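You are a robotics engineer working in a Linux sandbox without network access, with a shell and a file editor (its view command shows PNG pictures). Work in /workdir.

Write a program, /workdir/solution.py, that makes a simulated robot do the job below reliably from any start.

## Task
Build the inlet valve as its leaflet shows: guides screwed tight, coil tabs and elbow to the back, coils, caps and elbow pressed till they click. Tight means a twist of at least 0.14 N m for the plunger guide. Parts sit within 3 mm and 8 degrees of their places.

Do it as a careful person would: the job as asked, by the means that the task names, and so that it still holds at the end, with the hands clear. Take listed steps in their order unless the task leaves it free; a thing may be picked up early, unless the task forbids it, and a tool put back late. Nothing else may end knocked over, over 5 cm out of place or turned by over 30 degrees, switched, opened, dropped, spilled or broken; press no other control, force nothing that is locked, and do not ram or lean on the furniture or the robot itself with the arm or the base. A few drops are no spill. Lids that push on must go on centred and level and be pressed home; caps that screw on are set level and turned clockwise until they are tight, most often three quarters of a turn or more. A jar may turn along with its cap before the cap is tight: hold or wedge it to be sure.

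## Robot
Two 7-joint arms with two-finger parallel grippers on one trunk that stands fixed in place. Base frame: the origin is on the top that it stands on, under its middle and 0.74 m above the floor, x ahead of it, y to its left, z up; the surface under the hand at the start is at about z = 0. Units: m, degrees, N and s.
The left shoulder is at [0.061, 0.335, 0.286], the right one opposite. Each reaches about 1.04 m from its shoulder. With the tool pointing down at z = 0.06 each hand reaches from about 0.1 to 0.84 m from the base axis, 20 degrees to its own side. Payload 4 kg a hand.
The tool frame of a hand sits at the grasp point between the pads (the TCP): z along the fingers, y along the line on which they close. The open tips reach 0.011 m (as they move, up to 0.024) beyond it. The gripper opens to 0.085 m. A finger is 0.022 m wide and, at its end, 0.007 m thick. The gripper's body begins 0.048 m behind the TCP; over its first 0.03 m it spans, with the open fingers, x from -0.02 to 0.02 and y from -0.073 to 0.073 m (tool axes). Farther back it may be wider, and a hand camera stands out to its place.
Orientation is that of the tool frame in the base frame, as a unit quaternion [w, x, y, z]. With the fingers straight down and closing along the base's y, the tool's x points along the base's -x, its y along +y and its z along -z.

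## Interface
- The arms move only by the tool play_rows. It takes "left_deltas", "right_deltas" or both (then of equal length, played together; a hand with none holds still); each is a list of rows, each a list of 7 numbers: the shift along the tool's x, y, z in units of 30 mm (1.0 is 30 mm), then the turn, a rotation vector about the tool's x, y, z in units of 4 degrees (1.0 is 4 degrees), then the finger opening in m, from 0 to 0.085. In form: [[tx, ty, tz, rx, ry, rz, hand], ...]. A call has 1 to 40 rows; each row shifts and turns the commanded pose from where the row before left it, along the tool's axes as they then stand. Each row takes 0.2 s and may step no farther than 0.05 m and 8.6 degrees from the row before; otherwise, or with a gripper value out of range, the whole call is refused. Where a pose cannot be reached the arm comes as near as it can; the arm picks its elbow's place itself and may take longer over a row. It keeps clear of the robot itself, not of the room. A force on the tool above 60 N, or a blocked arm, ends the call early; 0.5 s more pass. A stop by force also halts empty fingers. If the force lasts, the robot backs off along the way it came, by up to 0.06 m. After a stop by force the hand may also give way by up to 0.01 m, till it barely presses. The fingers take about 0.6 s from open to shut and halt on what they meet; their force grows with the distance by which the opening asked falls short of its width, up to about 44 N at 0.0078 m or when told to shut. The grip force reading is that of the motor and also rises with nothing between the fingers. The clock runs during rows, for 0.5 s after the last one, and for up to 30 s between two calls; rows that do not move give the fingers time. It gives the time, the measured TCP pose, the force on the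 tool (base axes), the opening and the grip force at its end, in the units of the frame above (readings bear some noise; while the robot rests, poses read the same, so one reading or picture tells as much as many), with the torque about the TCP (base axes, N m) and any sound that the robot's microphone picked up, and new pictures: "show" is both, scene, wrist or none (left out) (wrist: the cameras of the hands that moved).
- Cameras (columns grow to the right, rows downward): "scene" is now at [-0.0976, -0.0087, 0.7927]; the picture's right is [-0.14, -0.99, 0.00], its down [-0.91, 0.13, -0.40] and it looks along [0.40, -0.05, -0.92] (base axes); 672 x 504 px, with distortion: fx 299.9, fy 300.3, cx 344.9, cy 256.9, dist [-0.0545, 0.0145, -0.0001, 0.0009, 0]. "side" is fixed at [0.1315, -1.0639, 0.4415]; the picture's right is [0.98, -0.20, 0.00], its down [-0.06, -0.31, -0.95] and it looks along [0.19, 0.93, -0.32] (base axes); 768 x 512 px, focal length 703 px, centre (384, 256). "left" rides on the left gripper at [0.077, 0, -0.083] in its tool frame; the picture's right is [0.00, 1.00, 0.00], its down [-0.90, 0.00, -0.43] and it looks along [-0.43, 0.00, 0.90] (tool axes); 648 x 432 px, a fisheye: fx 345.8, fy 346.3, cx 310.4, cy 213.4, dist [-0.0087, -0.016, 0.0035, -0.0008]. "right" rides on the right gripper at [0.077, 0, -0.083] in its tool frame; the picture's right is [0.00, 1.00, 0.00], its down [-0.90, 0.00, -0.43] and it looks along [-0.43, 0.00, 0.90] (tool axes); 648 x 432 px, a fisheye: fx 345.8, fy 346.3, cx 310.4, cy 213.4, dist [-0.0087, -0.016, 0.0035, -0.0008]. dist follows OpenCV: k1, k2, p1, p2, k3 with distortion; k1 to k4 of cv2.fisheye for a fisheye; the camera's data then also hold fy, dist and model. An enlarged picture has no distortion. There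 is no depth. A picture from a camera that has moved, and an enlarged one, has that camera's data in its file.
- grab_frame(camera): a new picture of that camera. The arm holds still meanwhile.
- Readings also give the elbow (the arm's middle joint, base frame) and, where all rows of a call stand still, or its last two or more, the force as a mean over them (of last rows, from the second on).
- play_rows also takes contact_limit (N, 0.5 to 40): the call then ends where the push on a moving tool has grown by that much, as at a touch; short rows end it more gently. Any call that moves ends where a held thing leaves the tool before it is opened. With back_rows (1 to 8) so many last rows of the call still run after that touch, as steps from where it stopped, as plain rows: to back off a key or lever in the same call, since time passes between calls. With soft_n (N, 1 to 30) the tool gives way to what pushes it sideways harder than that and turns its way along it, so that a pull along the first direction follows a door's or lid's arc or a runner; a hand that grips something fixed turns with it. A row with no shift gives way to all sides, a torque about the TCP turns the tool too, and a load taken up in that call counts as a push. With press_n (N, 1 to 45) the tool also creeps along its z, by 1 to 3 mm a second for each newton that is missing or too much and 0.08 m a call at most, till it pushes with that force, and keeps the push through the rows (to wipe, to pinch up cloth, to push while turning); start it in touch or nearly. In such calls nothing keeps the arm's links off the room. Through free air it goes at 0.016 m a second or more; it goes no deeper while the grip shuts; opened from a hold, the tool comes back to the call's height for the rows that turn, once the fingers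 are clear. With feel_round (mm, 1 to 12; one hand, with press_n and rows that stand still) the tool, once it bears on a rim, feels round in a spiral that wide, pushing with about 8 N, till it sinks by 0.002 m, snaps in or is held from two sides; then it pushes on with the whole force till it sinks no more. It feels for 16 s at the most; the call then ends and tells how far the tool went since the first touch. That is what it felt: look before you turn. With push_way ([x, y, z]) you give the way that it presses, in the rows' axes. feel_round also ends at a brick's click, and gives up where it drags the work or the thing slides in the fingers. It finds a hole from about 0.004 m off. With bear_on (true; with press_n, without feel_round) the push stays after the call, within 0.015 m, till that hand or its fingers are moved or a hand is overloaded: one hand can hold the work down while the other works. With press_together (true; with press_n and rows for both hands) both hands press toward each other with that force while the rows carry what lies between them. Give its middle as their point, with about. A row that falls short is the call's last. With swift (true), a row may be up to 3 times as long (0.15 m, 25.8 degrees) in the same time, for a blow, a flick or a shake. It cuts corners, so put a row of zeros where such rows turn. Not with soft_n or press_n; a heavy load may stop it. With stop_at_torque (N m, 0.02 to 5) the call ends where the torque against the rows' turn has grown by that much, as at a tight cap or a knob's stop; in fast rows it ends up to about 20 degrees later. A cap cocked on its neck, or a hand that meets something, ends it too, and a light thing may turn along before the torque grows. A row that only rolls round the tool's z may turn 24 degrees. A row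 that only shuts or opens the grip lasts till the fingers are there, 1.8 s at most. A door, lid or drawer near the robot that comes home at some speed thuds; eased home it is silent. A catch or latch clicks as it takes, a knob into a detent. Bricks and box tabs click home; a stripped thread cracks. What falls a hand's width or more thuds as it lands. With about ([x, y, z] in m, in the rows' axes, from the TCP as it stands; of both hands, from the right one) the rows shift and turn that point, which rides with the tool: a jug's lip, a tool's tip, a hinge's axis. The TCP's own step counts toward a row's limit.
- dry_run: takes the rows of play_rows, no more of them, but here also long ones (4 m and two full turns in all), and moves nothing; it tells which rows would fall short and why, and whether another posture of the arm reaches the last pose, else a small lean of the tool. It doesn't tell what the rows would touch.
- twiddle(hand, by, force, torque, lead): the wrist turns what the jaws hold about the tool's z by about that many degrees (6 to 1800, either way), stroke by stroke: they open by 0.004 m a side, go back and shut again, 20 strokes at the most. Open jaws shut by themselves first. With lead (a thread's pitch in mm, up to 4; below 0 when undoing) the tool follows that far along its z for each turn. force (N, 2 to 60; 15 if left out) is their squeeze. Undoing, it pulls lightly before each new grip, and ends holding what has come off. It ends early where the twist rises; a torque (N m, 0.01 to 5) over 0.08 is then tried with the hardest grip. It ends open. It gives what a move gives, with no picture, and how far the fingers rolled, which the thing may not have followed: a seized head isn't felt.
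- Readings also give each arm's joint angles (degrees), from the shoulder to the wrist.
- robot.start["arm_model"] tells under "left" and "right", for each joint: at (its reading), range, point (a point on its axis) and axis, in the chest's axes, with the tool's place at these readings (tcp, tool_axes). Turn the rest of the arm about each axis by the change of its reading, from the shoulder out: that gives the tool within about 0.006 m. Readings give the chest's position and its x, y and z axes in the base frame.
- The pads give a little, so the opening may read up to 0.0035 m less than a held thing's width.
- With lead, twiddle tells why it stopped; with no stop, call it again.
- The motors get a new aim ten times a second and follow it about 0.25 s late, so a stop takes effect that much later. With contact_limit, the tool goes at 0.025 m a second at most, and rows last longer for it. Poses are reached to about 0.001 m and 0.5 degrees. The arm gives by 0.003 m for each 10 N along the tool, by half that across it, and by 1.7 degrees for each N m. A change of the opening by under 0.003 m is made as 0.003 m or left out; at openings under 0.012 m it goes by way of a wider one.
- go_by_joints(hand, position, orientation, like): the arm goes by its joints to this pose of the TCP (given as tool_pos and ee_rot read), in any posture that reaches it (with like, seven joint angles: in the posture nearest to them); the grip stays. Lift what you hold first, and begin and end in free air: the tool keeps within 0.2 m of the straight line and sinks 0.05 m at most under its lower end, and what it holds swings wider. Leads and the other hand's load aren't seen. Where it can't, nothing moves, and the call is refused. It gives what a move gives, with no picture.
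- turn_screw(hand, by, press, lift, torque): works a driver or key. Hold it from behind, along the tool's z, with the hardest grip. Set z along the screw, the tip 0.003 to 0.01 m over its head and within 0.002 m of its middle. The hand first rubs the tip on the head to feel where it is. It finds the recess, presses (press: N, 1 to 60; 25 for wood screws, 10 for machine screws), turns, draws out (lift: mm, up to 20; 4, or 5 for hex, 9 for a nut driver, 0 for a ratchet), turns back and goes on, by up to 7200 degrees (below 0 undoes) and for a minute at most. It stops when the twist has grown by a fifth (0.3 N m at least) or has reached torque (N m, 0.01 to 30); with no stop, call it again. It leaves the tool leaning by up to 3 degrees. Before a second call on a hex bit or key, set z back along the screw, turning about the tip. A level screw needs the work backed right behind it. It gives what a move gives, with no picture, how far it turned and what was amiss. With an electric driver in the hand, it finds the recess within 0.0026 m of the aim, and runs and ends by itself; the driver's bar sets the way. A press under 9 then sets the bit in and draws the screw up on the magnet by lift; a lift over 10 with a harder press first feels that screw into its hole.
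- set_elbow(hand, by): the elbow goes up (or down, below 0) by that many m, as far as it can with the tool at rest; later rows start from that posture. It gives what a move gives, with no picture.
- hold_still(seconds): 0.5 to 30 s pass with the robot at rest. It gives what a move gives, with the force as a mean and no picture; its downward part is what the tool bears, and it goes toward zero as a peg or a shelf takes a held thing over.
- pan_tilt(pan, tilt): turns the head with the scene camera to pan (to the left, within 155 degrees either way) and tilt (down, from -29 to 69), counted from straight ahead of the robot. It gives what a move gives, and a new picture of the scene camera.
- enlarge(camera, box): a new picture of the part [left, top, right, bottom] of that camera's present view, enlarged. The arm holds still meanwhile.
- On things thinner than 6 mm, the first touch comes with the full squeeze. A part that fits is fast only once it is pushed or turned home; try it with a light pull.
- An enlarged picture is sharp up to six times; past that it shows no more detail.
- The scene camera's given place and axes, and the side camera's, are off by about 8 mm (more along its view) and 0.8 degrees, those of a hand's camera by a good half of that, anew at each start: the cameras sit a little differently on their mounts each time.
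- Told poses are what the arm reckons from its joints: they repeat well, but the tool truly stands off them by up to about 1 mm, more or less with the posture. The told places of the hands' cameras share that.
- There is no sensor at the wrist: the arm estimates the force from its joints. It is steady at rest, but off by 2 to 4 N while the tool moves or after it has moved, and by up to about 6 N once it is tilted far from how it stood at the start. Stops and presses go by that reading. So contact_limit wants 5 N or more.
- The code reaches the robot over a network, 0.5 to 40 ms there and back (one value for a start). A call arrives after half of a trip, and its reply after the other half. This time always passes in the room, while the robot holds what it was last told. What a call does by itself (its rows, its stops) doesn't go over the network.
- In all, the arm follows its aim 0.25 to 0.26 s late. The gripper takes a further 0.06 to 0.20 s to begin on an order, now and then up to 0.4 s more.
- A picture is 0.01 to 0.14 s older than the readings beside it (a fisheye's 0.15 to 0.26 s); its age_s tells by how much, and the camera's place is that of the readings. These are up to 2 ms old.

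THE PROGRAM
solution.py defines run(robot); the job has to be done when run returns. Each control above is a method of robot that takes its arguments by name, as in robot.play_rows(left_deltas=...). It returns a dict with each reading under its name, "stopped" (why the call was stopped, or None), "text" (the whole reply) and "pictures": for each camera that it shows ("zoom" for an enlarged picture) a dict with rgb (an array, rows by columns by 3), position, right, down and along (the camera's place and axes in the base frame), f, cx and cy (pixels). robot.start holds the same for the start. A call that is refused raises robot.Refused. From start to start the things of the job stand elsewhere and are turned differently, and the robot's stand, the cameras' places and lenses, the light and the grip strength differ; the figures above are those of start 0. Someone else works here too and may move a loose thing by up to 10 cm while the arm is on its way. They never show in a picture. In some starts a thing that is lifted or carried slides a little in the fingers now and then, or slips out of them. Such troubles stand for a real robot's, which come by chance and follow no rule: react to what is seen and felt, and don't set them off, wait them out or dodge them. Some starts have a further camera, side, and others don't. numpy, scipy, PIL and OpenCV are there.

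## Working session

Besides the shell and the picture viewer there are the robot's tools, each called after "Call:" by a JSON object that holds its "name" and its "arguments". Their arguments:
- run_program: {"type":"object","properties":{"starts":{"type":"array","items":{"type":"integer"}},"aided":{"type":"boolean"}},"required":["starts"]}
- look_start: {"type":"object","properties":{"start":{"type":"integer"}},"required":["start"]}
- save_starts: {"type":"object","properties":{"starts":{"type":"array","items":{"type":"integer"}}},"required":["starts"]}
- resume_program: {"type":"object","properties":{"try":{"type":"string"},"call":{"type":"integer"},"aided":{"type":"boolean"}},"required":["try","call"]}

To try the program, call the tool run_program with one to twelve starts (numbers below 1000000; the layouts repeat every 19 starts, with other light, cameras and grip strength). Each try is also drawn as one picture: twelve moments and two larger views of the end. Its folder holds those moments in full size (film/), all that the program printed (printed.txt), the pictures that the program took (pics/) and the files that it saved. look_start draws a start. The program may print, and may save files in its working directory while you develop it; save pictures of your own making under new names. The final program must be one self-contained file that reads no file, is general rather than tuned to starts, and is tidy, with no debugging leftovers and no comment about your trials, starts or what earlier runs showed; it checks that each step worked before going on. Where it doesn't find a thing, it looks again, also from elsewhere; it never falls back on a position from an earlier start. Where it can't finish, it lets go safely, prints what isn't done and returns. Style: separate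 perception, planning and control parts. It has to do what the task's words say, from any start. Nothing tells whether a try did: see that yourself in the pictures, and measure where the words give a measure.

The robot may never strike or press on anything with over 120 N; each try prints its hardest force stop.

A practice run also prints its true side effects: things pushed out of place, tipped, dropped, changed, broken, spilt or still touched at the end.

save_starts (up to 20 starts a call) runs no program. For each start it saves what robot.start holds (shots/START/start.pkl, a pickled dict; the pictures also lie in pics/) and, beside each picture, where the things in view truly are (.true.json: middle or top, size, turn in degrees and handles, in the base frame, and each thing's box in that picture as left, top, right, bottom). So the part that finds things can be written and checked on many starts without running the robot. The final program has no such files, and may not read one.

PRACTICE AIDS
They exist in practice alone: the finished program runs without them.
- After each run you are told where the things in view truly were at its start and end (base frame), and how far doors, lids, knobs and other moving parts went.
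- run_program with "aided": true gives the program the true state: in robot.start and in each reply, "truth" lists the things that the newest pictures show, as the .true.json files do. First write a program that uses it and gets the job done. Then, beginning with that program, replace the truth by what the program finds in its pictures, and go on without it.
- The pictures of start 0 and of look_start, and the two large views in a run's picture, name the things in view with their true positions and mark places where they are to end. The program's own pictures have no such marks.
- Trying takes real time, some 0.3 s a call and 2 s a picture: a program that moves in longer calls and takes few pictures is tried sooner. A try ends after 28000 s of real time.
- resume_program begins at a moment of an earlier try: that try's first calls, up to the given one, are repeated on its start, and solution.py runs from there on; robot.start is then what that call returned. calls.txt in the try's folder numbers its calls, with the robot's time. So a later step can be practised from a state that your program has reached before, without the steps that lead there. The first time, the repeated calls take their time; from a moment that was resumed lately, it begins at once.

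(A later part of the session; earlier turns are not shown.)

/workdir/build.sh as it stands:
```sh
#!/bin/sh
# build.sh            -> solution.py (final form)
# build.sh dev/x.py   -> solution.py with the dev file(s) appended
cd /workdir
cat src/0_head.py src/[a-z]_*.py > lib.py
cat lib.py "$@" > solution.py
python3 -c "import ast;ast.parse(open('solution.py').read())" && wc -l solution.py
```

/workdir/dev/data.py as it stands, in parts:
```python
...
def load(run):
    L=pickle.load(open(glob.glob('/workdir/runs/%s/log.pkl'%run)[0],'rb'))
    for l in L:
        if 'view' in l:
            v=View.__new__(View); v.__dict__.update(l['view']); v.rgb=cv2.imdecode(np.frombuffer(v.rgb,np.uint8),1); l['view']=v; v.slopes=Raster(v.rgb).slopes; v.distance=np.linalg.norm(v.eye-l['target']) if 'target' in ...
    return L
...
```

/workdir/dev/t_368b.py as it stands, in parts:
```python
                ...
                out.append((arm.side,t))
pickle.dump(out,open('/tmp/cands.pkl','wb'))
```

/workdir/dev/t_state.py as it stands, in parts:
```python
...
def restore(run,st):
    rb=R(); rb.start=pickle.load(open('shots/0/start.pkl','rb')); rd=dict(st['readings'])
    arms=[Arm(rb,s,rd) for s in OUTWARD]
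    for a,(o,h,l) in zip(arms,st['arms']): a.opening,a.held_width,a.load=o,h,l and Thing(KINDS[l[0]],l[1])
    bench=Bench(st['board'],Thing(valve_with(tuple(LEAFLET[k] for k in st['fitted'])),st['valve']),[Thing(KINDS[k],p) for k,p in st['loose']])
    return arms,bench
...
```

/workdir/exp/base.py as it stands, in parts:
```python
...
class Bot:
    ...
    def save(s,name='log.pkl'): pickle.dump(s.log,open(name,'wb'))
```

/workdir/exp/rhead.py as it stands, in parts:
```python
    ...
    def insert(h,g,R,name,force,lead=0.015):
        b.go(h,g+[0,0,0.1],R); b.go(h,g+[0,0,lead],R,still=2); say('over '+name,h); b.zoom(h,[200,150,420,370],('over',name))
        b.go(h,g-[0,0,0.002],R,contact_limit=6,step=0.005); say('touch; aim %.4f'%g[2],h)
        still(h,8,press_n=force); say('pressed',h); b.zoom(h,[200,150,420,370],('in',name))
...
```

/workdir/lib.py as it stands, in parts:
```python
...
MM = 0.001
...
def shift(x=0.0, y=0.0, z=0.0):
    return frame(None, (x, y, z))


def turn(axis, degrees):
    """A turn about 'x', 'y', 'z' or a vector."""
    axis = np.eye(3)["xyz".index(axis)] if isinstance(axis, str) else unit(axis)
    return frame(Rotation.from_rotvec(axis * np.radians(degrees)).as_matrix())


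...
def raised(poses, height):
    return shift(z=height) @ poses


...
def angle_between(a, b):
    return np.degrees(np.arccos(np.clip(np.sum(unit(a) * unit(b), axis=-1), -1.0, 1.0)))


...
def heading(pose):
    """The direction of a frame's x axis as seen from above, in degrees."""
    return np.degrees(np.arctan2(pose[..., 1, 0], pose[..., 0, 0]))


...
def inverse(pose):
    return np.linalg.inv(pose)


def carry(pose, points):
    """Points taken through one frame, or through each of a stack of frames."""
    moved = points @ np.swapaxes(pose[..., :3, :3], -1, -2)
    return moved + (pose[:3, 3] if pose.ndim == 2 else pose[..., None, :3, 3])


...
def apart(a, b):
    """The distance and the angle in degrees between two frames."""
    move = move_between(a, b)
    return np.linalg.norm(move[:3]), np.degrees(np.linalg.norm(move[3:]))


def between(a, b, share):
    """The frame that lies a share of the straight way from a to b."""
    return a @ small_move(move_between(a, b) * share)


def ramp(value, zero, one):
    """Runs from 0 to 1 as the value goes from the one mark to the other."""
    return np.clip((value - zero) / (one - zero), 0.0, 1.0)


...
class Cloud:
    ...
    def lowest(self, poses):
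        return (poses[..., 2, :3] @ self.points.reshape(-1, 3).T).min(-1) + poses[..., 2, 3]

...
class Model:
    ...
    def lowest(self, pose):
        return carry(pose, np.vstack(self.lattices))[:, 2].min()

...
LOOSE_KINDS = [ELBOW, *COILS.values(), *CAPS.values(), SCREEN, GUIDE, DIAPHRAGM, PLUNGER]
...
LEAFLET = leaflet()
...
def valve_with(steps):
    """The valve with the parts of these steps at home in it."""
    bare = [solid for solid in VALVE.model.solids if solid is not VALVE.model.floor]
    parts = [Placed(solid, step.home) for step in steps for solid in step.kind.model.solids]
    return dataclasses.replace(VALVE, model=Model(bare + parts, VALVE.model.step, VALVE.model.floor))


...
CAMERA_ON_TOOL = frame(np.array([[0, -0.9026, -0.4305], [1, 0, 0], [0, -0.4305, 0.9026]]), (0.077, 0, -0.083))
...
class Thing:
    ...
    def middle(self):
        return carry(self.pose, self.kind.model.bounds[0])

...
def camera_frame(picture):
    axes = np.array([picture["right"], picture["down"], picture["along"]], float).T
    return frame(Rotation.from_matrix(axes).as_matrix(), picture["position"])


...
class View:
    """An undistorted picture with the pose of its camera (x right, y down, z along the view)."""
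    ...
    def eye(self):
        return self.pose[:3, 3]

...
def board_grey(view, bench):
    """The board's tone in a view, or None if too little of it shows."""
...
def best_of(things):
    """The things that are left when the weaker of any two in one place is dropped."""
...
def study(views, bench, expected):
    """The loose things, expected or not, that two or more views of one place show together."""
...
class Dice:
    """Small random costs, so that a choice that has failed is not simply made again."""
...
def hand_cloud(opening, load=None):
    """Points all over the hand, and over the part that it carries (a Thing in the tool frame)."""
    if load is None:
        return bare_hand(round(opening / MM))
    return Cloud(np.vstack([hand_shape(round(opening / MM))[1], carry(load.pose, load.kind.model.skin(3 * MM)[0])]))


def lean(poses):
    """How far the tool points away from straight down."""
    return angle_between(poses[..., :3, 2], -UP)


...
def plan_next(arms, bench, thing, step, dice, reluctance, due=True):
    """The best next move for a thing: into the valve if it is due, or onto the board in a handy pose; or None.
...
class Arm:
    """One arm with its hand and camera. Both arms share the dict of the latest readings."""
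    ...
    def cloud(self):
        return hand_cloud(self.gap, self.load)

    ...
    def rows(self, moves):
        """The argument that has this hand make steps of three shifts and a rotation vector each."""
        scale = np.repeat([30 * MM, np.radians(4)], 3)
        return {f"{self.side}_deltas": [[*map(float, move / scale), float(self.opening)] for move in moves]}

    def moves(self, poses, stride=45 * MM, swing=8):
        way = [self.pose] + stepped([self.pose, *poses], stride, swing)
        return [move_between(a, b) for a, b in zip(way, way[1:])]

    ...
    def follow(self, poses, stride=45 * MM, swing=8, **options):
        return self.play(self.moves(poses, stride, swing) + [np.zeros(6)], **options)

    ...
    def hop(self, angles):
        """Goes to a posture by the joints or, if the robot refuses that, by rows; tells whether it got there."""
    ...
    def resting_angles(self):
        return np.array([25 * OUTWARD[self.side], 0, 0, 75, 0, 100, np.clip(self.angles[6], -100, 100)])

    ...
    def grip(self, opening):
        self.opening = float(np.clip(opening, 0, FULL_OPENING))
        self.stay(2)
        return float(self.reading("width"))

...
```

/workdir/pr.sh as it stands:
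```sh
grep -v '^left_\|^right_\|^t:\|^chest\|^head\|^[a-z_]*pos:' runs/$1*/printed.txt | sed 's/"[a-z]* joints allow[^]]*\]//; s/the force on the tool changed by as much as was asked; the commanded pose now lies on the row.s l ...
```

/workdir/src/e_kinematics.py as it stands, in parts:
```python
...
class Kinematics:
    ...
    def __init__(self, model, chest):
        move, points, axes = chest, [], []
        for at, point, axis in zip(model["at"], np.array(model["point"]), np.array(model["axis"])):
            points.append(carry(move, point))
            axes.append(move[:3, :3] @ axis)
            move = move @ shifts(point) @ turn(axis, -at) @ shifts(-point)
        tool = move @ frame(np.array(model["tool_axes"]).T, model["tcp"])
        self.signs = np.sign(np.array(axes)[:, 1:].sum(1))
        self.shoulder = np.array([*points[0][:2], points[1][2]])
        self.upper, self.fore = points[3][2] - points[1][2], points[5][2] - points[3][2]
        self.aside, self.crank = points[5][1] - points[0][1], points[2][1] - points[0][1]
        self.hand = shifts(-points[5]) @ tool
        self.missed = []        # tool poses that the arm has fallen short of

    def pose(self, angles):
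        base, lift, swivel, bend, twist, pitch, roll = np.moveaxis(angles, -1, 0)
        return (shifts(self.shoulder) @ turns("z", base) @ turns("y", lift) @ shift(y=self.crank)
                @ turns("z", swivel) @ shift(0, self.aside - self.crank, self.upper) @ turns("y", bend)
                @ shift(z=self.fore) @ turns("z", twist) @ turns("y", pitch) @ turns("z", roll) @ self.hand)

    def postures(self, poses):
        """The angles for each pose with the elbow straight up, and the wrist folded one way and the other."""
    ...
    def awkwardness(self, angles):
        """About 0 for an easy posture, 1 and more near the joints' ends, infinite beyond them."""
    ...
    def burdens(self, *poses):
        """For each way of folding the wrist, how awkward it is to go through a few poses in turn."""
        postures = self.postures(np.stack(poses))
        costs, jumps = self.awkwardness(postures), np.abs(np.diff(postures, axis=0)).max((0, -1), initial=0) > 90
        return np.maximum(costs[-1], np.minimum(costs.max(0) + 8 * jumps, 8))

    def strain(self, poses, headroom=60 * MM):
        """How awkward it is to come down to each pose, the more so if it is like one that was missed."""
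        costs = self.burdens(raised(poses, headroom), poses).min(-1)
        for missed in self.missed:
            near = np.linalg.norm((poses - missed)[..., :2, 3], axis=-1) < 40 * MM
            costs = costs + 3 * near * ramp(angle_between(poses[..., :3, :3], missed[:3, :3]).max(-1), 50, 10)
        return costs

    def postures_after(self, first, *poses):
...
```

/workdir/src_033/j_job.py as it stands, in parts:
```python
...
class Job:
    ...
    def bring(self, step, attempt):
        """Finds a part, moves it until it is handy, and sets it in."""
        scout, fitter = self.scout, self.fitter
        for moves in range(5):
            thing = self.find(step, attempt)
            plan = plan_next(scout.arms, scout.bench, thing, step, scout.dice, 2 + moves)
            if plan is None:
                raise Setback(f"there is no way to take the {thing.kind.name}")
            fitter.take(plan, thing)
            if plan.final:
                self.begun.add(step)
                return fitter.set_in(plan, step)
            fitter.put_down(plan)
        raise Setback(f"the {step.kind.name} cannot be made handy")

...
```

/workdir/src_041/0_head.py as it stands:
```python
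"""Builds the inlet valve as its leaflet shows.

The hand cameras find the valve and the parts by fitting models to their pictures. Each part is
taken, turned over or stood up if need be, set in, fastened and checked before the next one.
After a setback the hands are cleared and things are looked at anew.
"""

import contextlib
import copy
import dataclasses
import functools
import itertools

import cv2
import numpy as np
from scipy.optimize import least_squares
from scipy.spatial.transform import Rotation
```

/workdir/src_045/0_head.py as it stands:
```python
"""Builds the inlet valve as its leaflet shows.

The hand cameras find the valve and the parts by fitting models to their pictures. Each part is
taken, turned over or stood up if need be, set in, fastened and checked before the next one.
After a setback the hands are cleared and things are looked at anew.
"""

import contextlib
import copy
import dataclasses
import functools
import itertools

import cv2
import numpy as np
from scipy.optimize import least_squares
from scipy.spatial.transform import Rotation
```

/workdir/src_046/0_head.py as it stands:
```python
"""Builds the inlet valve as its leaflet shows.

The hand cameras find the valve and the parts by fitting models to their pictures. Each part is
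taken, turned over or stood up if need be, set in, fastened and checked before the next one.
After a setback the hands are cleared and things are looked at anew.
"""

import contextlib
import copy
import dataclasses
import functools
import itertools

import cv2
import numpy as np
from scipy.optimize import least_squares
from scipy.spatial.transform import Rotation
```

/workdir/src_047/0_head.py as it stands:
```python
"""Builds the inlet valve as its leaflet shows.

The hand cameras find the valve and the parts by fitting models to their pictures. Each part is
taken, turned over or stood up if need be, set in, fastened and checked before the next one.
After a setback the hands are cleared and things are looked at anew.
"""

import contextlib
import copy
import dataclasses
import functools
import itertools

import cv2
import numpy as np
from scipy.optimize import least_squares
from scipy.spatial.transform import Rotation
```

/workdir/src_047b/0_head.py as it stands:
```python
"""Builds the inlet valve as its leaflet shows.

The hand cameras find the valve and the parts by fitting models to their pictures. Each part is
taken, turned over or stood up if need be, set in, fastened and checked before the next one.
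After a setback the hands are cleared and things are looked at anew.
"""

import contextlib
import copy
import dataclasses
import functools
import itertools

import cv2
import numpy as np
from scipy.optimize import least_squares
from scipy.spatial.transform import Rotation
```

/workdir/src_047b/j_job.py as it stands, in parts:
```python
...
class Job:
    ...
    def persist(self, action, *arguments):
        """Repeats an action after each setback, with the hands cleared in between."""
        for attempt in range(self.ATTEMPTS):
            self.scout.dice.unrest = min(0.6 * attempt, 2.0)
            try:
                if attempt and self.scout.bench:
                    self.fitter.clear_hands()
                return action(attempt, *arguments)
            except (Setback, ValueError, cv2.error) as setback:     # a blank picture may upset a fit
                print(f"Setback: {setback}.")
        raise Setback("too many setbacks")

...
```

```bash
cd /workdir && python3 - <<'E'
import pickle, numpy as np
c=pickle.load(open('/tmp/cands.pkl','rb'))
T=[np.round(t,5).tolist() for s,t in c]
open('dev/x_cands.py','w').write('''

CANDS = %r
def run(robot):
    np.set_printoptions(precision=1, suppress=True, linewidth=200)
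    rd = dict(robot.start); arm = Arm(robot, 'right', rd); K = arm.kinematics
    arm.grip(0.046)
    rest = arm.resting_angles(); arm.hop(rest)
    for i in (1, 2, 0, 6, 7, 9):
        t = np.array(CANDS[i]); t[:3, :3] = Rotation.from_matrix(t[:3, :3]).as_matrix()
        print('=== cand', i, 'lean %%.0f' %% lean(t), t[:3, 3] * 1e3, t[:3, 2] * 10)
        for floor in (0.075, 0.135):
            top = raised(t, floor - arm.cloud.lowest(t)); A = K.postures(top); a = A[K.awkwardness(A).argmin()]
            try:
                r = robot.go_by_joints(hand='right', position=top[:3, 3].tolist(), orientation=np.roll(Rotation.from_matrix(top[:3, :3]).as_quat(), 1).tolist(), like=(a * K.signs).tolist()); rd.update(r)
                print(' floor', floor, 'ok want', a, 'got', arm.angles, 'off', np.array(apart(arm.pose, top)) * (1e3, 1))
            except robot.Refused as e:
                print(' floor', floor, 'REFUSED', a, str(e)[:300])
                r = arm.follow(K.pose(np.linspace(arm.angles, a, 12)[1:]), 20 * MM, 5)
                print('   rows: got', arm.angles, 'off', np.array(apart(arm.pose, top)) * (1e3, 1), {k: v for k, v in r.items() if 'short' in k})
            r = robot.dry_run(**arm.rows(arm.moves([t], 10 * MM, 4)))
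            print('   dry', r['text'][:330].replace(chr(10), ' | '))
            arm.hop(rest)
''' % (T,))
E
sh build.sh dev/x_cands.py
```

```text
2738 solution.py
```

Call:
{"name": "run_program", "arguments": {"starts": [368], "aided": true}}

```text
start 368: the program ran to its end; ended at 138 s after 38 calls; force stops 0; side effects: none; picture: runs/049_start368/film.png
truly, at the start (base frame, m): valve diaphragm middle [0.13, -0.019, 0.008], turned -164.0 degrees; steel plunger middle [0.222, -0.263, 0.026], turned -127.0 degrees; filter screen middle [0.407, -0.013, 0.021], turned -130.0 degrees; valve diaphragm middle [0.372, -0.312, 0.019], turned 12.0 degrees; steel plunger middle [0.462, 0.063, 0.026], turned -178.0 degrees; filter screen middle [0.335, -0.221, 0.021], turned -47.0 degrees; plunger guide middle [0.142, 0.199, 0.014], turned -152.0 degrees; red coil middle [0.152, -0.342, 0.016], turned -139.0 degrees; red dust cap middle [0.185, 0.253, 0.028], turned -115.0 degrees; plunger guide middle [0.138, -0.16, 0.014], turned -109.0 degrees; blue coil middle [0.386, 0.165, 0.027], turned 41.0 degrees; blue dust cap middle [0.287, -0.396, 0.028], turned 113.0 degrees; outlet elbow middle [0.376, -0.071, 0.02], turned -106.0 degrees; valve leaflet middle [0.621, -0.342, 0.133], turned -91.0 degrees; valve job board middle [0.341, -0.08, 0.017], turned -90.0 degrees; valve body middle [0.271, -0.08, 0.034], turned -90.0 degrees
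truly, at the end (base frame, m): valve diaphragm middle [0.13, -0.019, 0.008], turned -164.0 degrees; steel plunger middle [0.222, -0.263, 0.026], turned -127.0 degrees; filter screen middle [0.407, -0.013, 0.021], turned -130.0 degrees; valve diaphragm middle [0.372, -0.312, 0.019], turned 12.0 degrees; steel plunger middle [0.462, 0.063, 0.026], turned -178.0 degrees; filter screen middle [0.335, -0.221, 0.021], turned -47.0 degrees; plunger guide middle [0.142, 0.199, 0.014], turned -152.0 degrees; red coil middle [0.152, -0.342, 0.016], turned -139.0 degrees; red dust cap middle [0.185, 0.253, 0.028], turned -115.0 degrees; plunger guide middle [0.138, -0.16, 0.014], turned -109.0 degrees; blue coil middle [0.386, 0.165, 0.027], turned 41.0 degrees; blue dust cap middle [0.287, -0.396, 0.028], turned 113.0 degrees; outlet elbow middle [0.376, -0.071, 0.02], turned -106.0 degrees; valve job board middle [0.341, -0.08, 0.017], turned -90.0 degrees; valve body middle [0.271, -0.08, 0.034], turned -90.0 degrees
=== cand 1 lean 40 [ 158.8 -346.8   28.7] [-5.3  3.6 -7.7]
 floor 0.075 ok want [-26.2  32.1  -0.  135.1   6.3  52.6   2.2] got [-26.3  32.3   0.2 135.    6.2  52.8   2.3] off [0.5 0.2]
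   dry every row is in reach
 floor 0.135 ok want [-26.2  21.5  -0.  132.3   5.5  66.1   3.8] got [-25.8  21.7  -0.5 132.2   5.6  66.2   3.6] off [0.5 0.2]
   dry every row is in reach
=== cand 2 lean 40 [ 160.1 -347.7   33.8] [-5.3  3.6 -7.7]
 floor 0.075 ok want [-26.2  32.2  -0.  134.8   6.2  52.9   2.2] got [-26.   32.   -0.2 134.9   6.3  52.8   2.4] off [0.1 0.3]
   dry every row is in reach
 floor 0.135 ok want [-26.2  21.6  -0.  132.    5.4  66.2   3.8] got [-26.2  21.7  -0.  132.    5.4  66.2   3.9] off [0.6 0.1]
   dry every row is in reach
=== cand 0 lean 40 [ 156.3 -351.    33.8] [-2.8  5.8 -7.7]
 floor 0.075 ok want [-47.7  31.3  -0.  139.   13.7  49.3   3.6] got [-47.9  31.1  -0.  139.2  13.8  49.2   3.7] off [0.3 0.3]
   dry every row is in reach
 floor 0.135 ok want [-47.7  19.7  -0.  136.   11.6  63.6   7.4] got [-47.3  19.5  -0.4 136.1  11.8  63.6   7.5] off [0.6 0.2]
   dry every row is in reach
=== cand 6 lean 40 [ 158.7 -349.9   37.4] [-4.2  4.9 -7.7]
 floor 0.075 ok want [-36.9  31.8  -0.  136.5   9.9  51.4   3.1] got [-36.8  31.7  -0.1 136.6  10.1  51.4   3.2] off [0.2 0.2]
   dry every row is in reach
 floor 0.135 ok want [-36.9  20.9  -0.  133.6   8.5  65.2   5.7] got [-37.6  20.7   1.  133.7   8.4  64.9   6. ] off [0.1 0.3]
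   dry every row is in reach
=== cand 7 lean 40 [ 165.3 -351.2   35. ] [-5.3  3.6 -7.7]
 floor 0.075 ok want [-26.4  32.5  -0.  133.7   6.   53.7   2.2] got [-26.3  32.4  -0.  133.8   6.1  53.7   2.3] off [0.3 0.1]
   dry every row is in reach
 floor 0.135 ok want [-26.4  22.1  -0.  130.9   5.3  66.8   3.7] got [-26.4  22.   -0.1 131.    5.4  66.7   3.7] off [0.5 0.3]
   dry every row is in reach
=== cand 9 lean 30 [ 164.  -350.4   32.9] [-4.1  2.8 -8.7]
 floor 0.075 ok want [-25.   24.1  -0.  140.4   6.3  45.3   3.4] got [-25.6  24.    0.8 140.6   6.1  45.1   4. ] off [0.6 0.4]
   dry every row is in reach
 floor 0.135 ok want [-25.   12.8  -0.  136.1   5.1  60.9   5.3] got [-25.7  12.6   1.  136.2   4.9  60.7   6. ] off [0.4 0.3]
   dry every row is in reach
```

```bash
cd /workdir && sh build.sh && ls runs/047_start368/pics | tail -70 | tr '\n' ' '; echo; f=$(ls runs/047_start368/pics/*.json | tail -1); cat $f; echo; sed -n 1,181p src/h_scouting.py | sed -n 1,125p; sed -n 1,40p src/c_views.py; grep -n "def clear_hands" -A32 src/i_handling.py
```

```text
2715 solution.py
629_zoom.json 629_zoom.png 631_zoom.json 631_zoom.png 634_zoom.json 634_zoom.png 644_zoom.json 644_zoom.png 664_zoom.json 664_zoom.png 666_zoom.json 666_zoom.png 681_zoom.json 681_zoom.png 684_zoom.json 684_zoom.png 688_zoom.json 688_zoom.png 701_zoom.json 701_zoom.png 709_zoom.json 709_zoom.png 713_zoom.json 713_zoom.png 716_zoom.json 716_zoom.png 725_zoom.json 725_zoom.png 730_zoom.json 730_zoom.png 736_zoom.json 736_zoom.png 750_zoom.json 750_zoom.png 791_zoom.json 791_zoom.png 794_zoom.json 794_zoom.png 796_zoom.json 796_zoom.png 799_zoom.json 799_zoom.png 811_zoom.json 811_zoom.png 814_zoom.json 814_zoom.png 822_zoom.json 822_zoom.png 825_zoom.json 825_zoom.png 833_zoom.json 833_zoom.png 836_zoom.json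 836_zoom.png 855_zoom.json 855_zoom.png 858_zoom.json 858_zoom.png 876_zoom.json 876_zoom.png 879_zoom.json 879_zoom.png 889_zoom.json 889_zoom.png 892_zoom.json 892_zoom.png 912_zoom.json 912_zoom.png 915_zoom.json 915_zoom.png 
{"position": [0.2792, -0.2697, 0.1534], "right": [0.4997, -0.8661, -0.0007], "down": [-0.4455, -0.2578, 0.8574], "along": [-0.7428, -0.4282, -0.5148], "f": 815.3, "cx": 300.7, "cy": 529.3, "age_s": 0.179}


# ======================================================================================
# Control, part 2: looking round
# ======================================================================================

class Scout:
    """Takes the hand cameras where they are needed, and keeps the bench up to date."""

    def __init__(self, robot):
        readings = dict(robot.start)
        self.robot = robot
        self.arms = [Arm(robot, side, readings) for side in OUTWARD]
        self.dice = Dice()
        self.bench = None
        self.fitted = ()        # the steps whose parts are in the valve
        self.doubted = []       # those of them that the latest views did not bear out

    def use(self, arm):
        """Parks the other arm."""
        for other in self.arms:
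            if other is not arm:
                other.park(self.bench)
        return arm

    def look(self, target, distance, slant, radius, earlier=(), arms=None):
        """A view of a ball round the target, from another side than the earlier views."""
        eyes = [view.eye for view in earlier]
        options = [(arm, *vantage(arm, self.bench, target, distance, slant, eyes, self.dice))
                   for arm in arms or self.arms]
        arm, pose, cost = min(options, key=lambda option: option[2] + option[0].parked)
        if not np.isfinite(cost):
            raise Setback("no camera can be brought to look there")
        self.use(arm).travel(self.bench, pose)
        return arm.picture(self.bench, target, radius)

    def look_round(self, target, distance, slants, radius, arms=None):
        views = []
        for slant in slants:
            views.append(self.look(target, distance, slant, radius, views, arms))
        return views

    def get_bearings(self):
        """Finds the board, the valve and the loose things, and calibrates both hand cameras on the way."""
        for arm in self.arms:
            arm.parked = arm.hop(arm.resting_angles())
        self.bench, views = Bench(self.seek_board()), []
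        for arm in self.arms:
            if self.bench.valve is None:
                self.seek_valve([arm])
            valve_views = self.look_round(self.bench.valve.middle, 0.24, (15, 35, 35), 0.085, [arm])
            calibration = calibrate(valve_views, self.bench.valve)
            if calibration is None:
                raise Setback(f"the {arm.side} camera could not be calibrated")
            arm.mounting, self.bench.valve = calibration
            views += self.sweep(0, [OUTWARD[arm.side]], [arm])
        board = find_board(views, 4 * MM) if views else None
        if board is None:
            raise Setback("the hand cameras do not show the board")
        self.bench.board = refine_board(board, views)
        self.take_stock(views)
        for count in (1, 2):
            if any(self.wanting(kind) > 0 for kind in LOOSE_KINDS):
                self.take_stock(self.sweep(count))

    def seek_board(self):
        picture = self.robot.start["pictures"]["scene"]
        for pan, tilt in ((0, 66), (-20, 60), (20, 60), (0, 50)):
            board = find_board([View(picture)], 5 * MM)
            if board is not None:
                return board
            picture = self.arms[0].call("pan_tilt", pan=pan, tilt=tilt)["pictures"]["scene"]
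        raise Setback("the board is not to be seen")

    def seek_valve(self, arms=None):
        """Looks over the board for the valve: first as facing about ahead, then as turned any other way."""
        for yaws, x, y in itertools.product((AHEAD, range(30, 331, 6)), (-0.04, 0.04), (0, 0.18, -0.18)):
            target = carry(self.bench.board, np.array([x, y, 0.03]))
            view = self.look(target, 0.33, 15, 0.17, arms=arms)
            valve = find_valve(view, valve_with(self.fitted), target, 0.12, yaws)
            if valve:
                self.bench.valve = on_board(valve)
                return
        raise Setback("the valve is not to be seen")

    def sweep(self, count, sides=(1, -1), arms=None):
        """Views that cover the board and the table before it; each count looks from other places."""
        xs, ys = ((-0.16, 0.04), (0.285, 0.095)) if count == 0 else ((-0.22, -0.08, 0.07), (0.4, 0.24, 0.08))
        views = []
        for side in sides:
            for row, y in enumerate(ys[::side]):
                for x in xs[::(-1) ** row]:
                    target = carry(self.bench.board, np.array([x, side * y, 0.015]))
                    with contextlib.suppress(Setback):
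                        views.append(self.look(target, 0.34 if count == 0 else 0.28, (15, 35, 10)[count % 3],
                                               0.15 if count == 0 else 0.12, arms=arms))
        return views

    def wanting(self, kind):
        """How many more of a kind the leaflet needs than are known."""
        needed = sum(step.kind is kind and step not in self.fitted for step in LEAFLET)
        return needed - sum(thing.kind is kind for thing in self.bench.loose)

    def note(self, things):
        """Puts things on the bench in place of any that were thought to be there."""
        for thing in sorted(things, key=lambda thing: -thing.merit):
            replaced = [other for other in self.bench.loose if other.clashes(thing)]
            if thing.sure or all(other.kind is thing.kind or other.merit < thing.merit for other in replaced):
                self.bench.loose = self.bench.without(*replaced).loose + [thing]

    def take_stock(self, views):
        """Notes what is plain in the views, and looks closely at what might be a missing part."""
        seen = best_of([thing for view in views for thing in glimpse(view, self.bench)])
        self.note([thing for thing in seen if thing.sure])
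        hints = sorted((thing for thing in seen if not thing.sure), key=lambda thing: -thing.support * thing.share)
        for hint in hints:
            if any(self.wanting(kind) > 0 for kind in LOOSE_KINDS if kind.colour == hint.kind.colour):
                if not any(hint.clashes(thing) for thing in self.bench.loose):
                    with contextlib.suppress(Setback):
                        self.inspect(hint)

    def inspect(self, doubted):
        """Looks closely at the place of a thing, which has to show up anew, and returns what is there."""
        views, bench = self.look_round(doubted.middle, 0.2, (25, 35), 0.07), self.bench.without(doubted)
        exposed = [thing for thing in bench.loose if all(


# ======================================================================================
# Perception, part 1: pictures, and fitting models to the edges in them
# ======================================================================================

def camera_frame(picture):
    axes = np.array([picture["right"], picture["down"], picture["along"]], float).T
    return frame(Rotation.from_matrix(axes).as_matrix(), picture["position"])


@dataclasses.dataclass(eq=False)
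class Raster:
    rgb: np.ndarray

    @functools.lru_cache(maxsize=6)
    def slopes(self, blur):
        """Its colour gradients (x then y) with the shadows lifted, and their noise."""
        tones = cv2.GaussianBlur(np.log(self.rgb.astype(np.float32) + 25), (0, 0), blur)
        slopes = [cv2.Sobel(tones, -1, *order, scale=blur / 8) for order in ((1, 0), (0, 1))]
        return slopes, float(np.percentile(np.linalg.norm(slopes[0][::4, ::4], axis=-1), 30))


class View:
    """An undistorted picture with the pose of its camera (x right, y down, z along the view)."""

    def __init__(self, picture, tool=None, mounting=None):
        self.rgb = np.asarray(picture["rgb"])
        self.slopes = Raster(self.rgb).slopes
        self.size = np.array(self.rgb.shape[1::-1])
        self.focal = float(picture["f"])
        self.centre = np.array([picture["cx"], picture["cy"]]) - 0.5
        self.told = camera_frame(picture)
        self.tool = tool
        self.pose = self.told if mounting is None else self.mounted(mounting)
        self.blinds = []        # (model, pose) of the things that may stand in the way
        self.grey = None        # the board's tone in this light
        self.distance = None    # to what it is aimed at

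    @property
209:    def clear_hands(self):
210-        """After a setback: lifts the hands, and lays what they hold on the board."""
211-        for arm in self.scout.arms:
212-            if arm.load:
213-                self.last_place = carry(arm.pose, arm.load.middle)
214-                if arm.draw_out(arm.retreat) and arm.reading("grasp_force") > 8:
215-                    self.lay_aside(arm)
216-                arm.let_go(arm.held_width + 16 * MM)
217-            elif arm.opening > 5 * MM and arm.reading("grasp_force") > 1.5:
218-                arm.grip(arm.opening + 14 * MM)     # something is wedged between the fingers
219-            if not arm.parked:
220-                arm.rise(arm.retreat)
221-
222-    def lay_aside(self, arm):
223-        spots, costs = free_spots(self.bench, Thing(arm.load.kind, arm.pose @ arm.load.pose))
224-        poses = (shifts(spots + 0.09 * UP)[:, None] @ turns("z", range(0, 360, 30)) @ TOOL_DOWN).reshape(-1, 4, 4)
225-        costs = np.repeat(costs, 12) + arm.kinematics.strain(poses) + self.scout.dice(len(poses))
226-        costs[arm.cloud.clearance(raised(poses, -40 * MM), self.bench.obstacles(arm.side)[1:]) < 5 * MM] += 10
227-        arm.travel(self.bench, poses[costs.argmin()])
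228-        arm.lower(raised(arm.pose, BOARD_TOP + 2 * MM - hand_cloud(arm.gap).lowest(arm.pose)), 45 * MM)
229-        self.last_place = arm.pose[:3, 3]
```

```bash
cd /workdir && cat > dev/t_368c.py <<'E'
import sys; sys.path.insert(0,'dev')
from t_state import *
import json, glob
from PIL import Image
st=pickle.load(open('runs/041_start318/states.pkl','rb'))[3]
arms,bench=restore(None,st); K=arms[1].kinematics
tiles=[]
for f in sorted(glob.glob('runs/047_start368/pics/*_zoom.json'))[-22:]:
    j=json.load(open(f)); im=Image.open(f[:-4]+'png').convert('RGB'); w,h=im.size
    cam=camera_frame(j); tool=cam@inverse(CAMERA_ON_TOOL); ray=cam[:3,:3]@np.array([(w/2-j['cx'])/j['f'],(h/2-j['cy'])/j['f'],1])
    hit=cam[:3,3]+ray*(0.016-cam[2,3])/ray[2]; A=K.postures(tool)
    print(f[-13:-10],'hit',(hit*1e3).round(),'tool',(tool[:3,3]*1e3).round(),'lean %.0f'%lean(tool),A[K.awkwardness(A).argmin()].round(),K.awkwardness(A).round(1))
    tiles.append(np.array(im.resize((250,250))))
tiles+= [tiles[0]*0]*2
Image.fromarray(np.vstack([np.hstack(tiles[i:i+6]) for i in range(0,24,6)])).save('pics/a.png')
E
python3 dev/t_368c.py; sed -n 775,925p runs/047_start368/calls.txt | awk '{printf "%s:%s:%s ", $1,$2,substr($4,1,2)}'; sed -n 125,135p src/h_scouting.py
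```

```text
725 hit [ 300. -177.   16.] tool [ 289. -114.  149.] lean 0 [ 43.  15.   0. 124.  -0.  42. -48.] [ 0. inf]
730 hit [ 302. -181.   16.] tool [ 288. -114.  106.] lean 0 [ 44.  20.   0. 127.  -1.  32. -47.] [ 0. inf]
736 hit [ 302. -122.   16.] tool [ 289. -113.  150.] lean 0 [ 43.  14.   0. 123.   0.  42. -83.] [ 0. inf]
750 hit [ 281. -127.   16.] tool [ 289. -114.  148.] lean 0 [ 43.  15.   0. 124.  -0.  42.   3.] [ 0. inf]
791 hit [ 270. -113.   16.] tool [291. -99. 194.] lean 16 [ 39.  21.   0. 105.   7.  69.  20.] [ 0. inf]
794 hit [ 303. -125.   16.] tool [285. -88. 193.] lean 21 [ 61.  22.   0. 107. -16.  68. -36.] [0.  2.2]
796 hit [ 164. -342.   16.] tool [ 187. -322.  125.] lean 36 [ 19.  25.   0. 132.  -8.  58.  -5.] [ 0. inf]
799 hit [ 158. -351.   16.] tool [ 184. -360.  126.] lean 34 [-23.  24.  -0. 133.   4.  57.   3.] [ 0. inf]
811 hit [ 162. -344.   16.] tool [ 191. -332.  126.] lean 35 [  8.  25.   0. 131.  -5.  59.  -3.] [ 0. inf]
814 hit [ 155. -353.   16.] tool [ 178. -368.  126.] lean 34 [-34.  23.  -0. 134.   7.  56.   6.] [0.1 inf]
822 hit [ 163. -341.   16.] tool [ 187. -322.  125.] lean 36 [ 19.  25.   0. 132.  -8.  58.  -5.] [ 0. inf]
825 hit [ 156. -352.   16.] tool [ 178. -368.  127.] lean 33 [-34.  23.  -0. 134.   7.  56.   5.] [0.1 inf]
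833 hit [ 153. -353.   16.] tool [ 173. -376.  126.] lean 36 [-45.  24.  -0. 135.  10.  56.   6.] [0.1 inf]
836 hit [ 163. -342.   16.] tool [ 184. -324.  126.] lean 33 [ 18.  23.   0. 134.  -8.  56.  -6.] [0.1 inf]
855 hit [ 153. -353.   16.] tool [ 173. -377.  125.] lean 36 [-45.  24.  -0. 134.  10.  56.   6.] [0.1 inf]
858 hit [ 163. -344.   16.] tool [ 188. -333.  126.] lean 33 [  8.  23.   0. 133.  -5.  57.  -3.] [ 0. inf]
876 hit [ 151. -352.   16.] tool [ 164. -380.  125.] lean 35 [-56.  23.  -0. 137.  13.  54.   8.] [0.5 inf]
879 hit [ 163. -342.   16.] tool [ 184. -324.  127.] lean 34 [ 18.  23.   0. 134.  -8.  57.  -5.] [0.1 inf]
889 hit [ 161. -349.   16.] tool [ 192. -352.  126.] lean 36 [-13.  26.  -0. 130.   1.  60.   1.] [ 0. inf]
892 hit [ 162. -336.   16.] tool [ 172. -310.  127.] lean 34 [ 41.  21.   0. 139. -14.  53.  -8.] [0.8 inf]
912 hit [ 158. -351.   16.] tool [ 188. -363.  125.] lean 36 [-24.  26.  -0. 131.   4.  59.   3.] [ 0. inf]
915 hit [ 163. -343.   16.] tool [ 184. -325.  127.] lean 34 [ 18.  23.   0. 134.  -8.  56.  -6.] [0.1 inf]
775:1497.9:go 776:1499.3:pl 777:1500.4:pl 778:1502.7:go 779:1504.8:go 780:1506.5:go 781:1508.4:go 782:1511.1:pl 783:1511.8:pl 784:1512.8:pl 785:1514.4:go 786:1514.4:en 787:1516.5:go 788:1518.3:go 789:1518.3:en 790:1522.9:pl 791:1524.7:go 792:1527.1:pl 793:1530.7:pl 794:1531.8:pl 795:1537.4:go 796:1538.3:go 797:1539.5:go 798:1540.7:go 799:1542.4:go 800:1544.2:go 801:1547.0:pl 802:1547.7:pl 803:1548.6:pl 804:1550.6:go 805:1550.7:en 806:1553.2:go 807:1555.5:go 808:1555.5:en 809:1560.1:pl 810:1562.0:go 811:1564.9:pl 812:1565.7:pl 813:1569.1:pl 814:1572.9:go 815:1574.5:go 816:1574.5:en 817:1576.5:go 818:1578.3:go 819:1578.4:en 820:1583.3:pl 821:1585.2:go 822:1587.1:go 823:1589.1:pl 824:1590.8:pl 825:1593.8:pl 826:1595.3:pl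 827:1598.7:go 828:1600.3:go 829:1602.0:go 830:1603.7:go 831:1605.6:go 832:1608.3:pl 833:1609.0:pl 834:1610.0:pl 835:1611.7:go 836:1611.7:en 837:1613.4:go 838:1615.1:go 839:1615.1:en 840:1620.3:pl 841:1622.4:go 842:1624.5:pl 843:1628.1:pl 844:1629.2:pl 845:1633.4:go 846:1634.9:pl 847:1636.2:pl 848:1637.1:pl 849:1639.5:go 850:1641.1:go 851:1642.7:go 852:1644.6:go 853:1647.4:pl 854:1648.1:pl 855:1649.0:pl 856:1651.0:go 857:1653.4:go         exposed = [thing for thing in bench.loose if all(
            share_shown(view.behind(*self.bench.blinds(thing.middle, thing.radius)), thing) > 0.9 for view in views)]
        found = study(views, bench, [doubted, *exposed])
        self.bench = bench.without(*(thing for thing in exposed if not any(map(thing.clashes, found))))
        self.note(best_of(thing for thing in found if thing.borne_out))
        return [thing for thing in found if thing in self.bench.loose]

    def search(self, kind, near, count):
        """Looks for a missing part: first round a place, then everywhere."""
        if near is not None:
            self.take_stock(self.look_round(np.array([*near[:2], 0.02]), 0.3, (15, 30), 0.15))
```

View /workdir/pics/a.png

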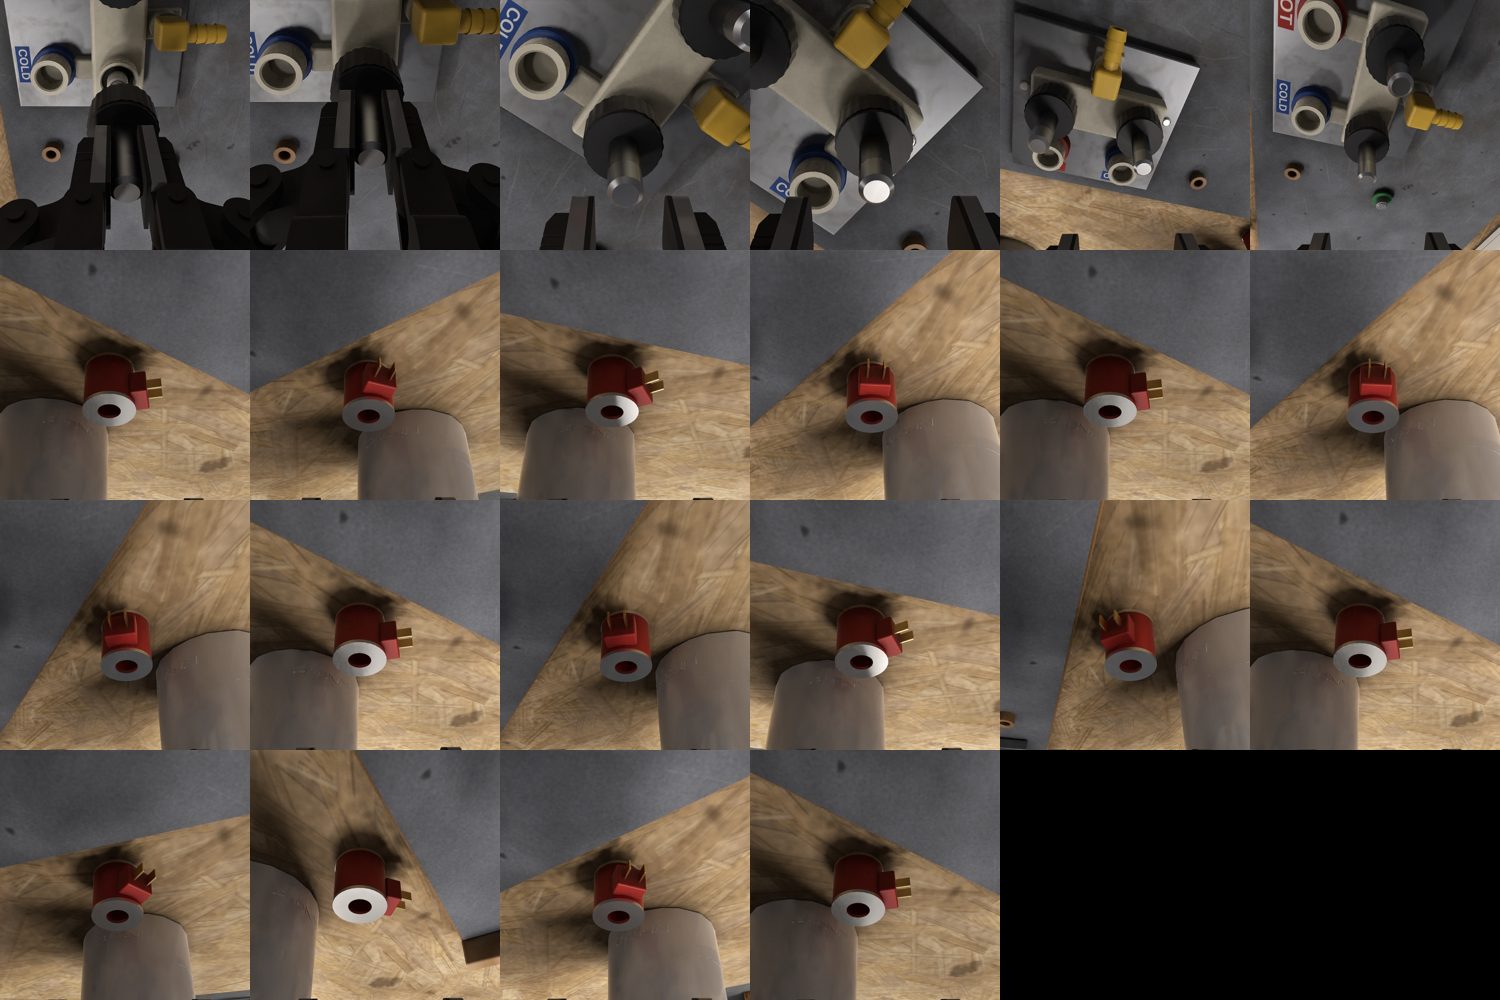

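```bash
cd /workdir && cat > dev/t_368d.py <<'E'
import sys; sys.path.insert(0,'dev')
from t_state import *
import json, glob
from PIL import Image
st=pickle.load(open('runs/041_start318/states.pkl','rb'))[3]
arms,bench=restore(None,st)
for a in arms: a.readings[a.side+'_joint angles']=a.resting_angles()*a.kinematics.signs
arms[0].parked=True
bench.board=shift(0.341-bench.board[0,3],-0.08-bench.board[1,3])@bench.board
bench.valve=Thing(valve_with(tuple(LEAFLET[:7])),shift(0.271-bench.valve.pose[0,3],-0.08-bench.valve.pose[1,3])@bench.valve.pose)
step=LEAFLET[7]; K=step.kind
p=shift(.1521,-.3423)@turn('z',-49); p=raised(p,-K.model.lowest(p)); th=Thing(K,p)
def view(n):
    j=json.load(open('runs/047_start368/pics/%d_zoom.json'%n)); j['rgb']=np.array(Image.open('runs/047_start368/pics/%d_zoom.png'%n).convert('RGB'))
    tool=camera_frame(j)@inverse(CAMERA_ON_TOOL); v=View(j,tool,np.eye(4)); v.distance=0.2; v.grey=board_grey(v,bench)
    if v.grey is None: v.grey=np.full(3,4.5)
    return v
pairs=[(796,799),(811,814),(822,825),(833,836),(855,858),(876,879),(889,892),(912,915)]
cap=[k for k in LOOSE_KINDS if k.name=='blue cap'][0]
for a in map(int,sys.argv[1:]):
    bench.loose=[]
    f=[t for t in best_of(study([view(n) for n in pairs[a]],bench,[th])) if t.borne_out]
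    for t in f: print(a,t.kind.name,(t.pose[:3,3]*1e3).round(1),'tilt %.0f hd %.0f sup %.2f'%(t.tilt,heading(t.pose),t.support))
    t=[t for t in f if t.kind is K][0]
    for withcap in (0,1):
        c=shift(.287,-.396); c=raised(c,.028-Thing(cap,c).middle[2])
        bench.loose=f+[Thing(cap,c)]*withcap
        dice=Dice(); dice.unrest=min(.6*a,2)
        pl=plan_next(arms,bench,t,step,dice,2); tool=pl.thing.pose@pl.grip; A=pl.arm.kinematics.postures(tool)
        top=carry(t.pose,np.vstack(K.model.lattices))[:,2].max(); h=max(top+8*MM-hand_cloud(pl.opening).lowest(tool),25*MM); B=pl.arm.kinematics.postures(raised(tool,h))
        print('   cap',withcap,pl.arm.side,'cost %.1f'%pl.cost,'lean %.0f'%lean(tool),'x',tool[:3,0].round(2),'z',tool[:3,2].round(2),(tool[:3,3]*1e3).round(),'h %.0f'%(h*1e3),'open %.0f'%(pl.opening*1e3),A[pl.arm.kinematics.awkwardness(A).argmin()].round(),B[pl.arm.kinematics.awkwardness(B).argmin()].round(),flush=True)
E
(timeout 150 python3 dev/t_368d.py 0 1 > /tmp/a.txt 2>&1 &  timeout 150 python3 dev/t_368d.py 2 5 > /tmp/b.txt 2>&1; wait); cat /tmp/a.txt /tmp/b.txt; grep -n "study\|PLAN\|plan" runs/048_start368/log.txt | tail -8 | cut -c1-260; python3 -c "
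import pickle
s=pickle.load(open('shots/0/start.pkl','rb')); print(s['arm_model']['right']['range'])"
```

```text
0 red coil [ 147.4 -340.8    0. ] tilt 0 hd -49 sup 0.34
   cap 0 right cost 3.4 lean 40 x [ 0.63 -0.43 -0.64] z [-0.53  0.36 -0.77] [ 154. -345.   29.] h 34 open 48 [-26.  46.  -0. 137.   8.  38.  -1.] [-26.  39.  -0. 137.   7.  44.   1.]
   cap 1 right cost 3.9 lean 40 x [ 0.63 -0.43 -0.64] z [-0.53  0.36 -0.77] [ 154. -345.   29.] h 34 open 48 [-26.  46.  -0. 137.   8.  38.  -1.] [-26.  39.  -0. 137.   7.  44.   1.]
1 red coil [ 146.1 -340.6    0. ] tilt 0 hd -50 sup 0.36
   cap 0 right cost 3.6 lean 40 x [ 0.63 -0.44 -0.64] z [-0.53  0.37 -0.77] [ 153. -345.   29.] h 34 open 48 [-27.  46.  -0. 137.   8.  37.  -1.] [-27.  39.  -0. 137.   7.  44.   1.]
   cap 1 right cost 3.6 lean 40 x [ 0.63 -0.44 -0.64] z [-0.53  0.37 -0.77] [ 153. -345.   29.] h 34 open 48 [-27.  46.  -0. 137.   8.  37.  -1.] [-27.  39.  -0. 137.   7.  44.   1.]
2 red coil [ 146.4 -340.9    0. ] tilt 0 hd -50 sup 0.37
   cap 0 right cost 3.7 lean 40 x [ 0.63 -0.43 -0.64] z [-0.53  0.37 -0.77] [ 153. -345.   29.] h 34 open 48 [-27.  46.  -0. 137.   8.  37.  -1.] [-27.  39.  -0. 137.   7.  44.   1.]
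   cap 1 right cost 3.7 lean 40 x [ 0.63 -0.43 -0.64] z [-0.53  0.37 -0.77] [ 153. -345.   29.] h 34 open 48 [-27.  46.  -0. 137.   8.  37.  -1.] [-27.  39.  -0. 137.   7.  44.   1.]
Traceback (most recent call last):
  File "/workdir/dev/t_368d.py", line 24, in <module>
    t=[t for t in f if t.kind is K][0]
      ~~~~~~~~~~~~~~~~~~~~~~~~~~~~~^^^
IndexError: list index out of range
6:1520.9   24 study v[15, 16] red coil@[ 152.1 -342.3   16. ] tilt 0 hd -49 sup 0.60 sh 0.54
7:1520.9   26 plan right final False lean 40/40 open 48.0/48.0 cost 4.5 goal [ 215.6 -295.2   11. ] grip [ 7.8  2.1 28.7] 
18:1554.4   31 study v[19, 20] red coil@[ 222.7 -300.7   27. ] tilt 0 hd -41 sup 0.69 sh 0.53
19:1554.4   31 plan left final True lean 0/0 open 48.0/48.0 cost 0.6 goal [287.7 -45.9  70.2] grip [ 0.   0.  30.9] 
[[-175.0, 175.0], [-126.0, 126.0], [-175.0, 175.0], [2.0, 145.0], [-175.0, 175.0], [-117.0, 117.0], [-175.0, 175.0]]
```

```bash
cd /workdir && grep -H "does not reach\|no way to its" runs/03[6-9]*/printed.txt runs/04[0-7]*/printed.txt | sed 's/printed.txt//' | sort | uniq -c
python3 - <<'E'
def sub(f,a,b):
    s=open(f).read(); assert s.count(a)==1,(f,a,s.count(a)); open(f,'w').write(s.replace(a,b))
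sub('src/e_kinematics.py','''        """How awkward it is to come down to each pose, the more so if it is like one that was missed."""
        costs = self.burdens(raised(poses, headroom), poses).min(-1)
        for missed in self.missed:
            near = np.linalg.norm((poses - missed)[..., :2, 3], axis=-1) < 40 * MM
            costs = costs + 3 * near * ramp(angle_between(poses[..., :3, :3], missed[:3, :3]).max(-1), 50, 10)
        return costs
''','''        """How awkward it is to come down to each pose; infinite if it is much like one that was missed."""
        costs = self.burdens(raised(poses, headroom), poses).min(-1)
        for missed in self.missed:
            near = np.linalg.norm((poses - missed)[..., :2, 3], axis=-1) < 25 * MM
            alike = angle_between(poses[..., :3, :3], missed[:3, :3]).max(-1) < 15
            costs = np.where(near & alike, np.inf, costs)
        return costs
''')
sub('src/e_kinematics.py','# tool poses that the arm has fallen short of','# tool poses that the arm has fallen short of in the present step')
sub('src/j_job.py','''        """Repeats an action after each setback, with the hands cleared in between."""
''','''        """Repeats an action after each setback, with the hands cleared in between."""
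        for arm in self.scout.arms:
            arm.kinematics.missed.clear()
''')
E
sh build.sh; sed -i 's/^    if pl is None: print(seed,.NONE.); break/    if pl is None:\n        a,t,w=plan_drag(arms,bench,th,dice); print(seed,"DRAG",a.side,t[:3,3].round(3),t[:3,0].round(2),t[:3,2].round(2),w.round(3),a.kinematics.postures(t).round()); break/; s/range(5)/range(8)/' dev/t_368.py
timeout 100 python3 dev/t_368.py 0
sed -i 's/for i in (1, 2, 0, 6, 7, 9)/for i in (3, 11, 10, 4)/; s/for floor in (0.075, 0.135)/for floor in (0.075,)/' dev/x_cands.py; sh build.sh dev/x_cands.py
```

```text
      2 runs/039_start309/:Setback: the left arm does not reach its goal.
      2 runs/039_start311/:Setback: the right arm does not reach its goal.
      1 runs/041_start332/:Setback: the left arm does not reach its goal.
      8 runs/047_start368/:Setback: the right arm does not reach its goal.
2718 solution.py
0 0 red coil right final False cost 3.8 lean 40 x [ 0.64 -0.43 -0.64] z [-0.53  0.36 -0.77] foot 22 [-26.  46.  -0. 136.   8.  39.  -0.] 2s
0 1 red coil right final False cost 8.3 lean 40 x [ 0.34 -0.69 -0.64] z [-0.28  0.58 -0.77] foot 14 [-48.  45.  -0. 140.  18.  36.  -2.] 2s
0 2 red coil right final False cost 15.9 lean 40 x [-0.34  0.69  0.64] z [-0.28  0.58 -0.77] foot 14 [ -48.   45.   -0.  140. -162.  -36.   -2.] 2s
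0 DRAG right [ 0.159 -0.337  0.057] [ 0.77 -0.   -0.64] [-0.64  0.   -0.77] [-0.01  -0.039  0.   ] [[ -2.  40.  -0. 135.  -2.  45.  -0.]
 [ -2.  40.  -0. 135. 178. -45. 180.]]
2741 solution.py
```

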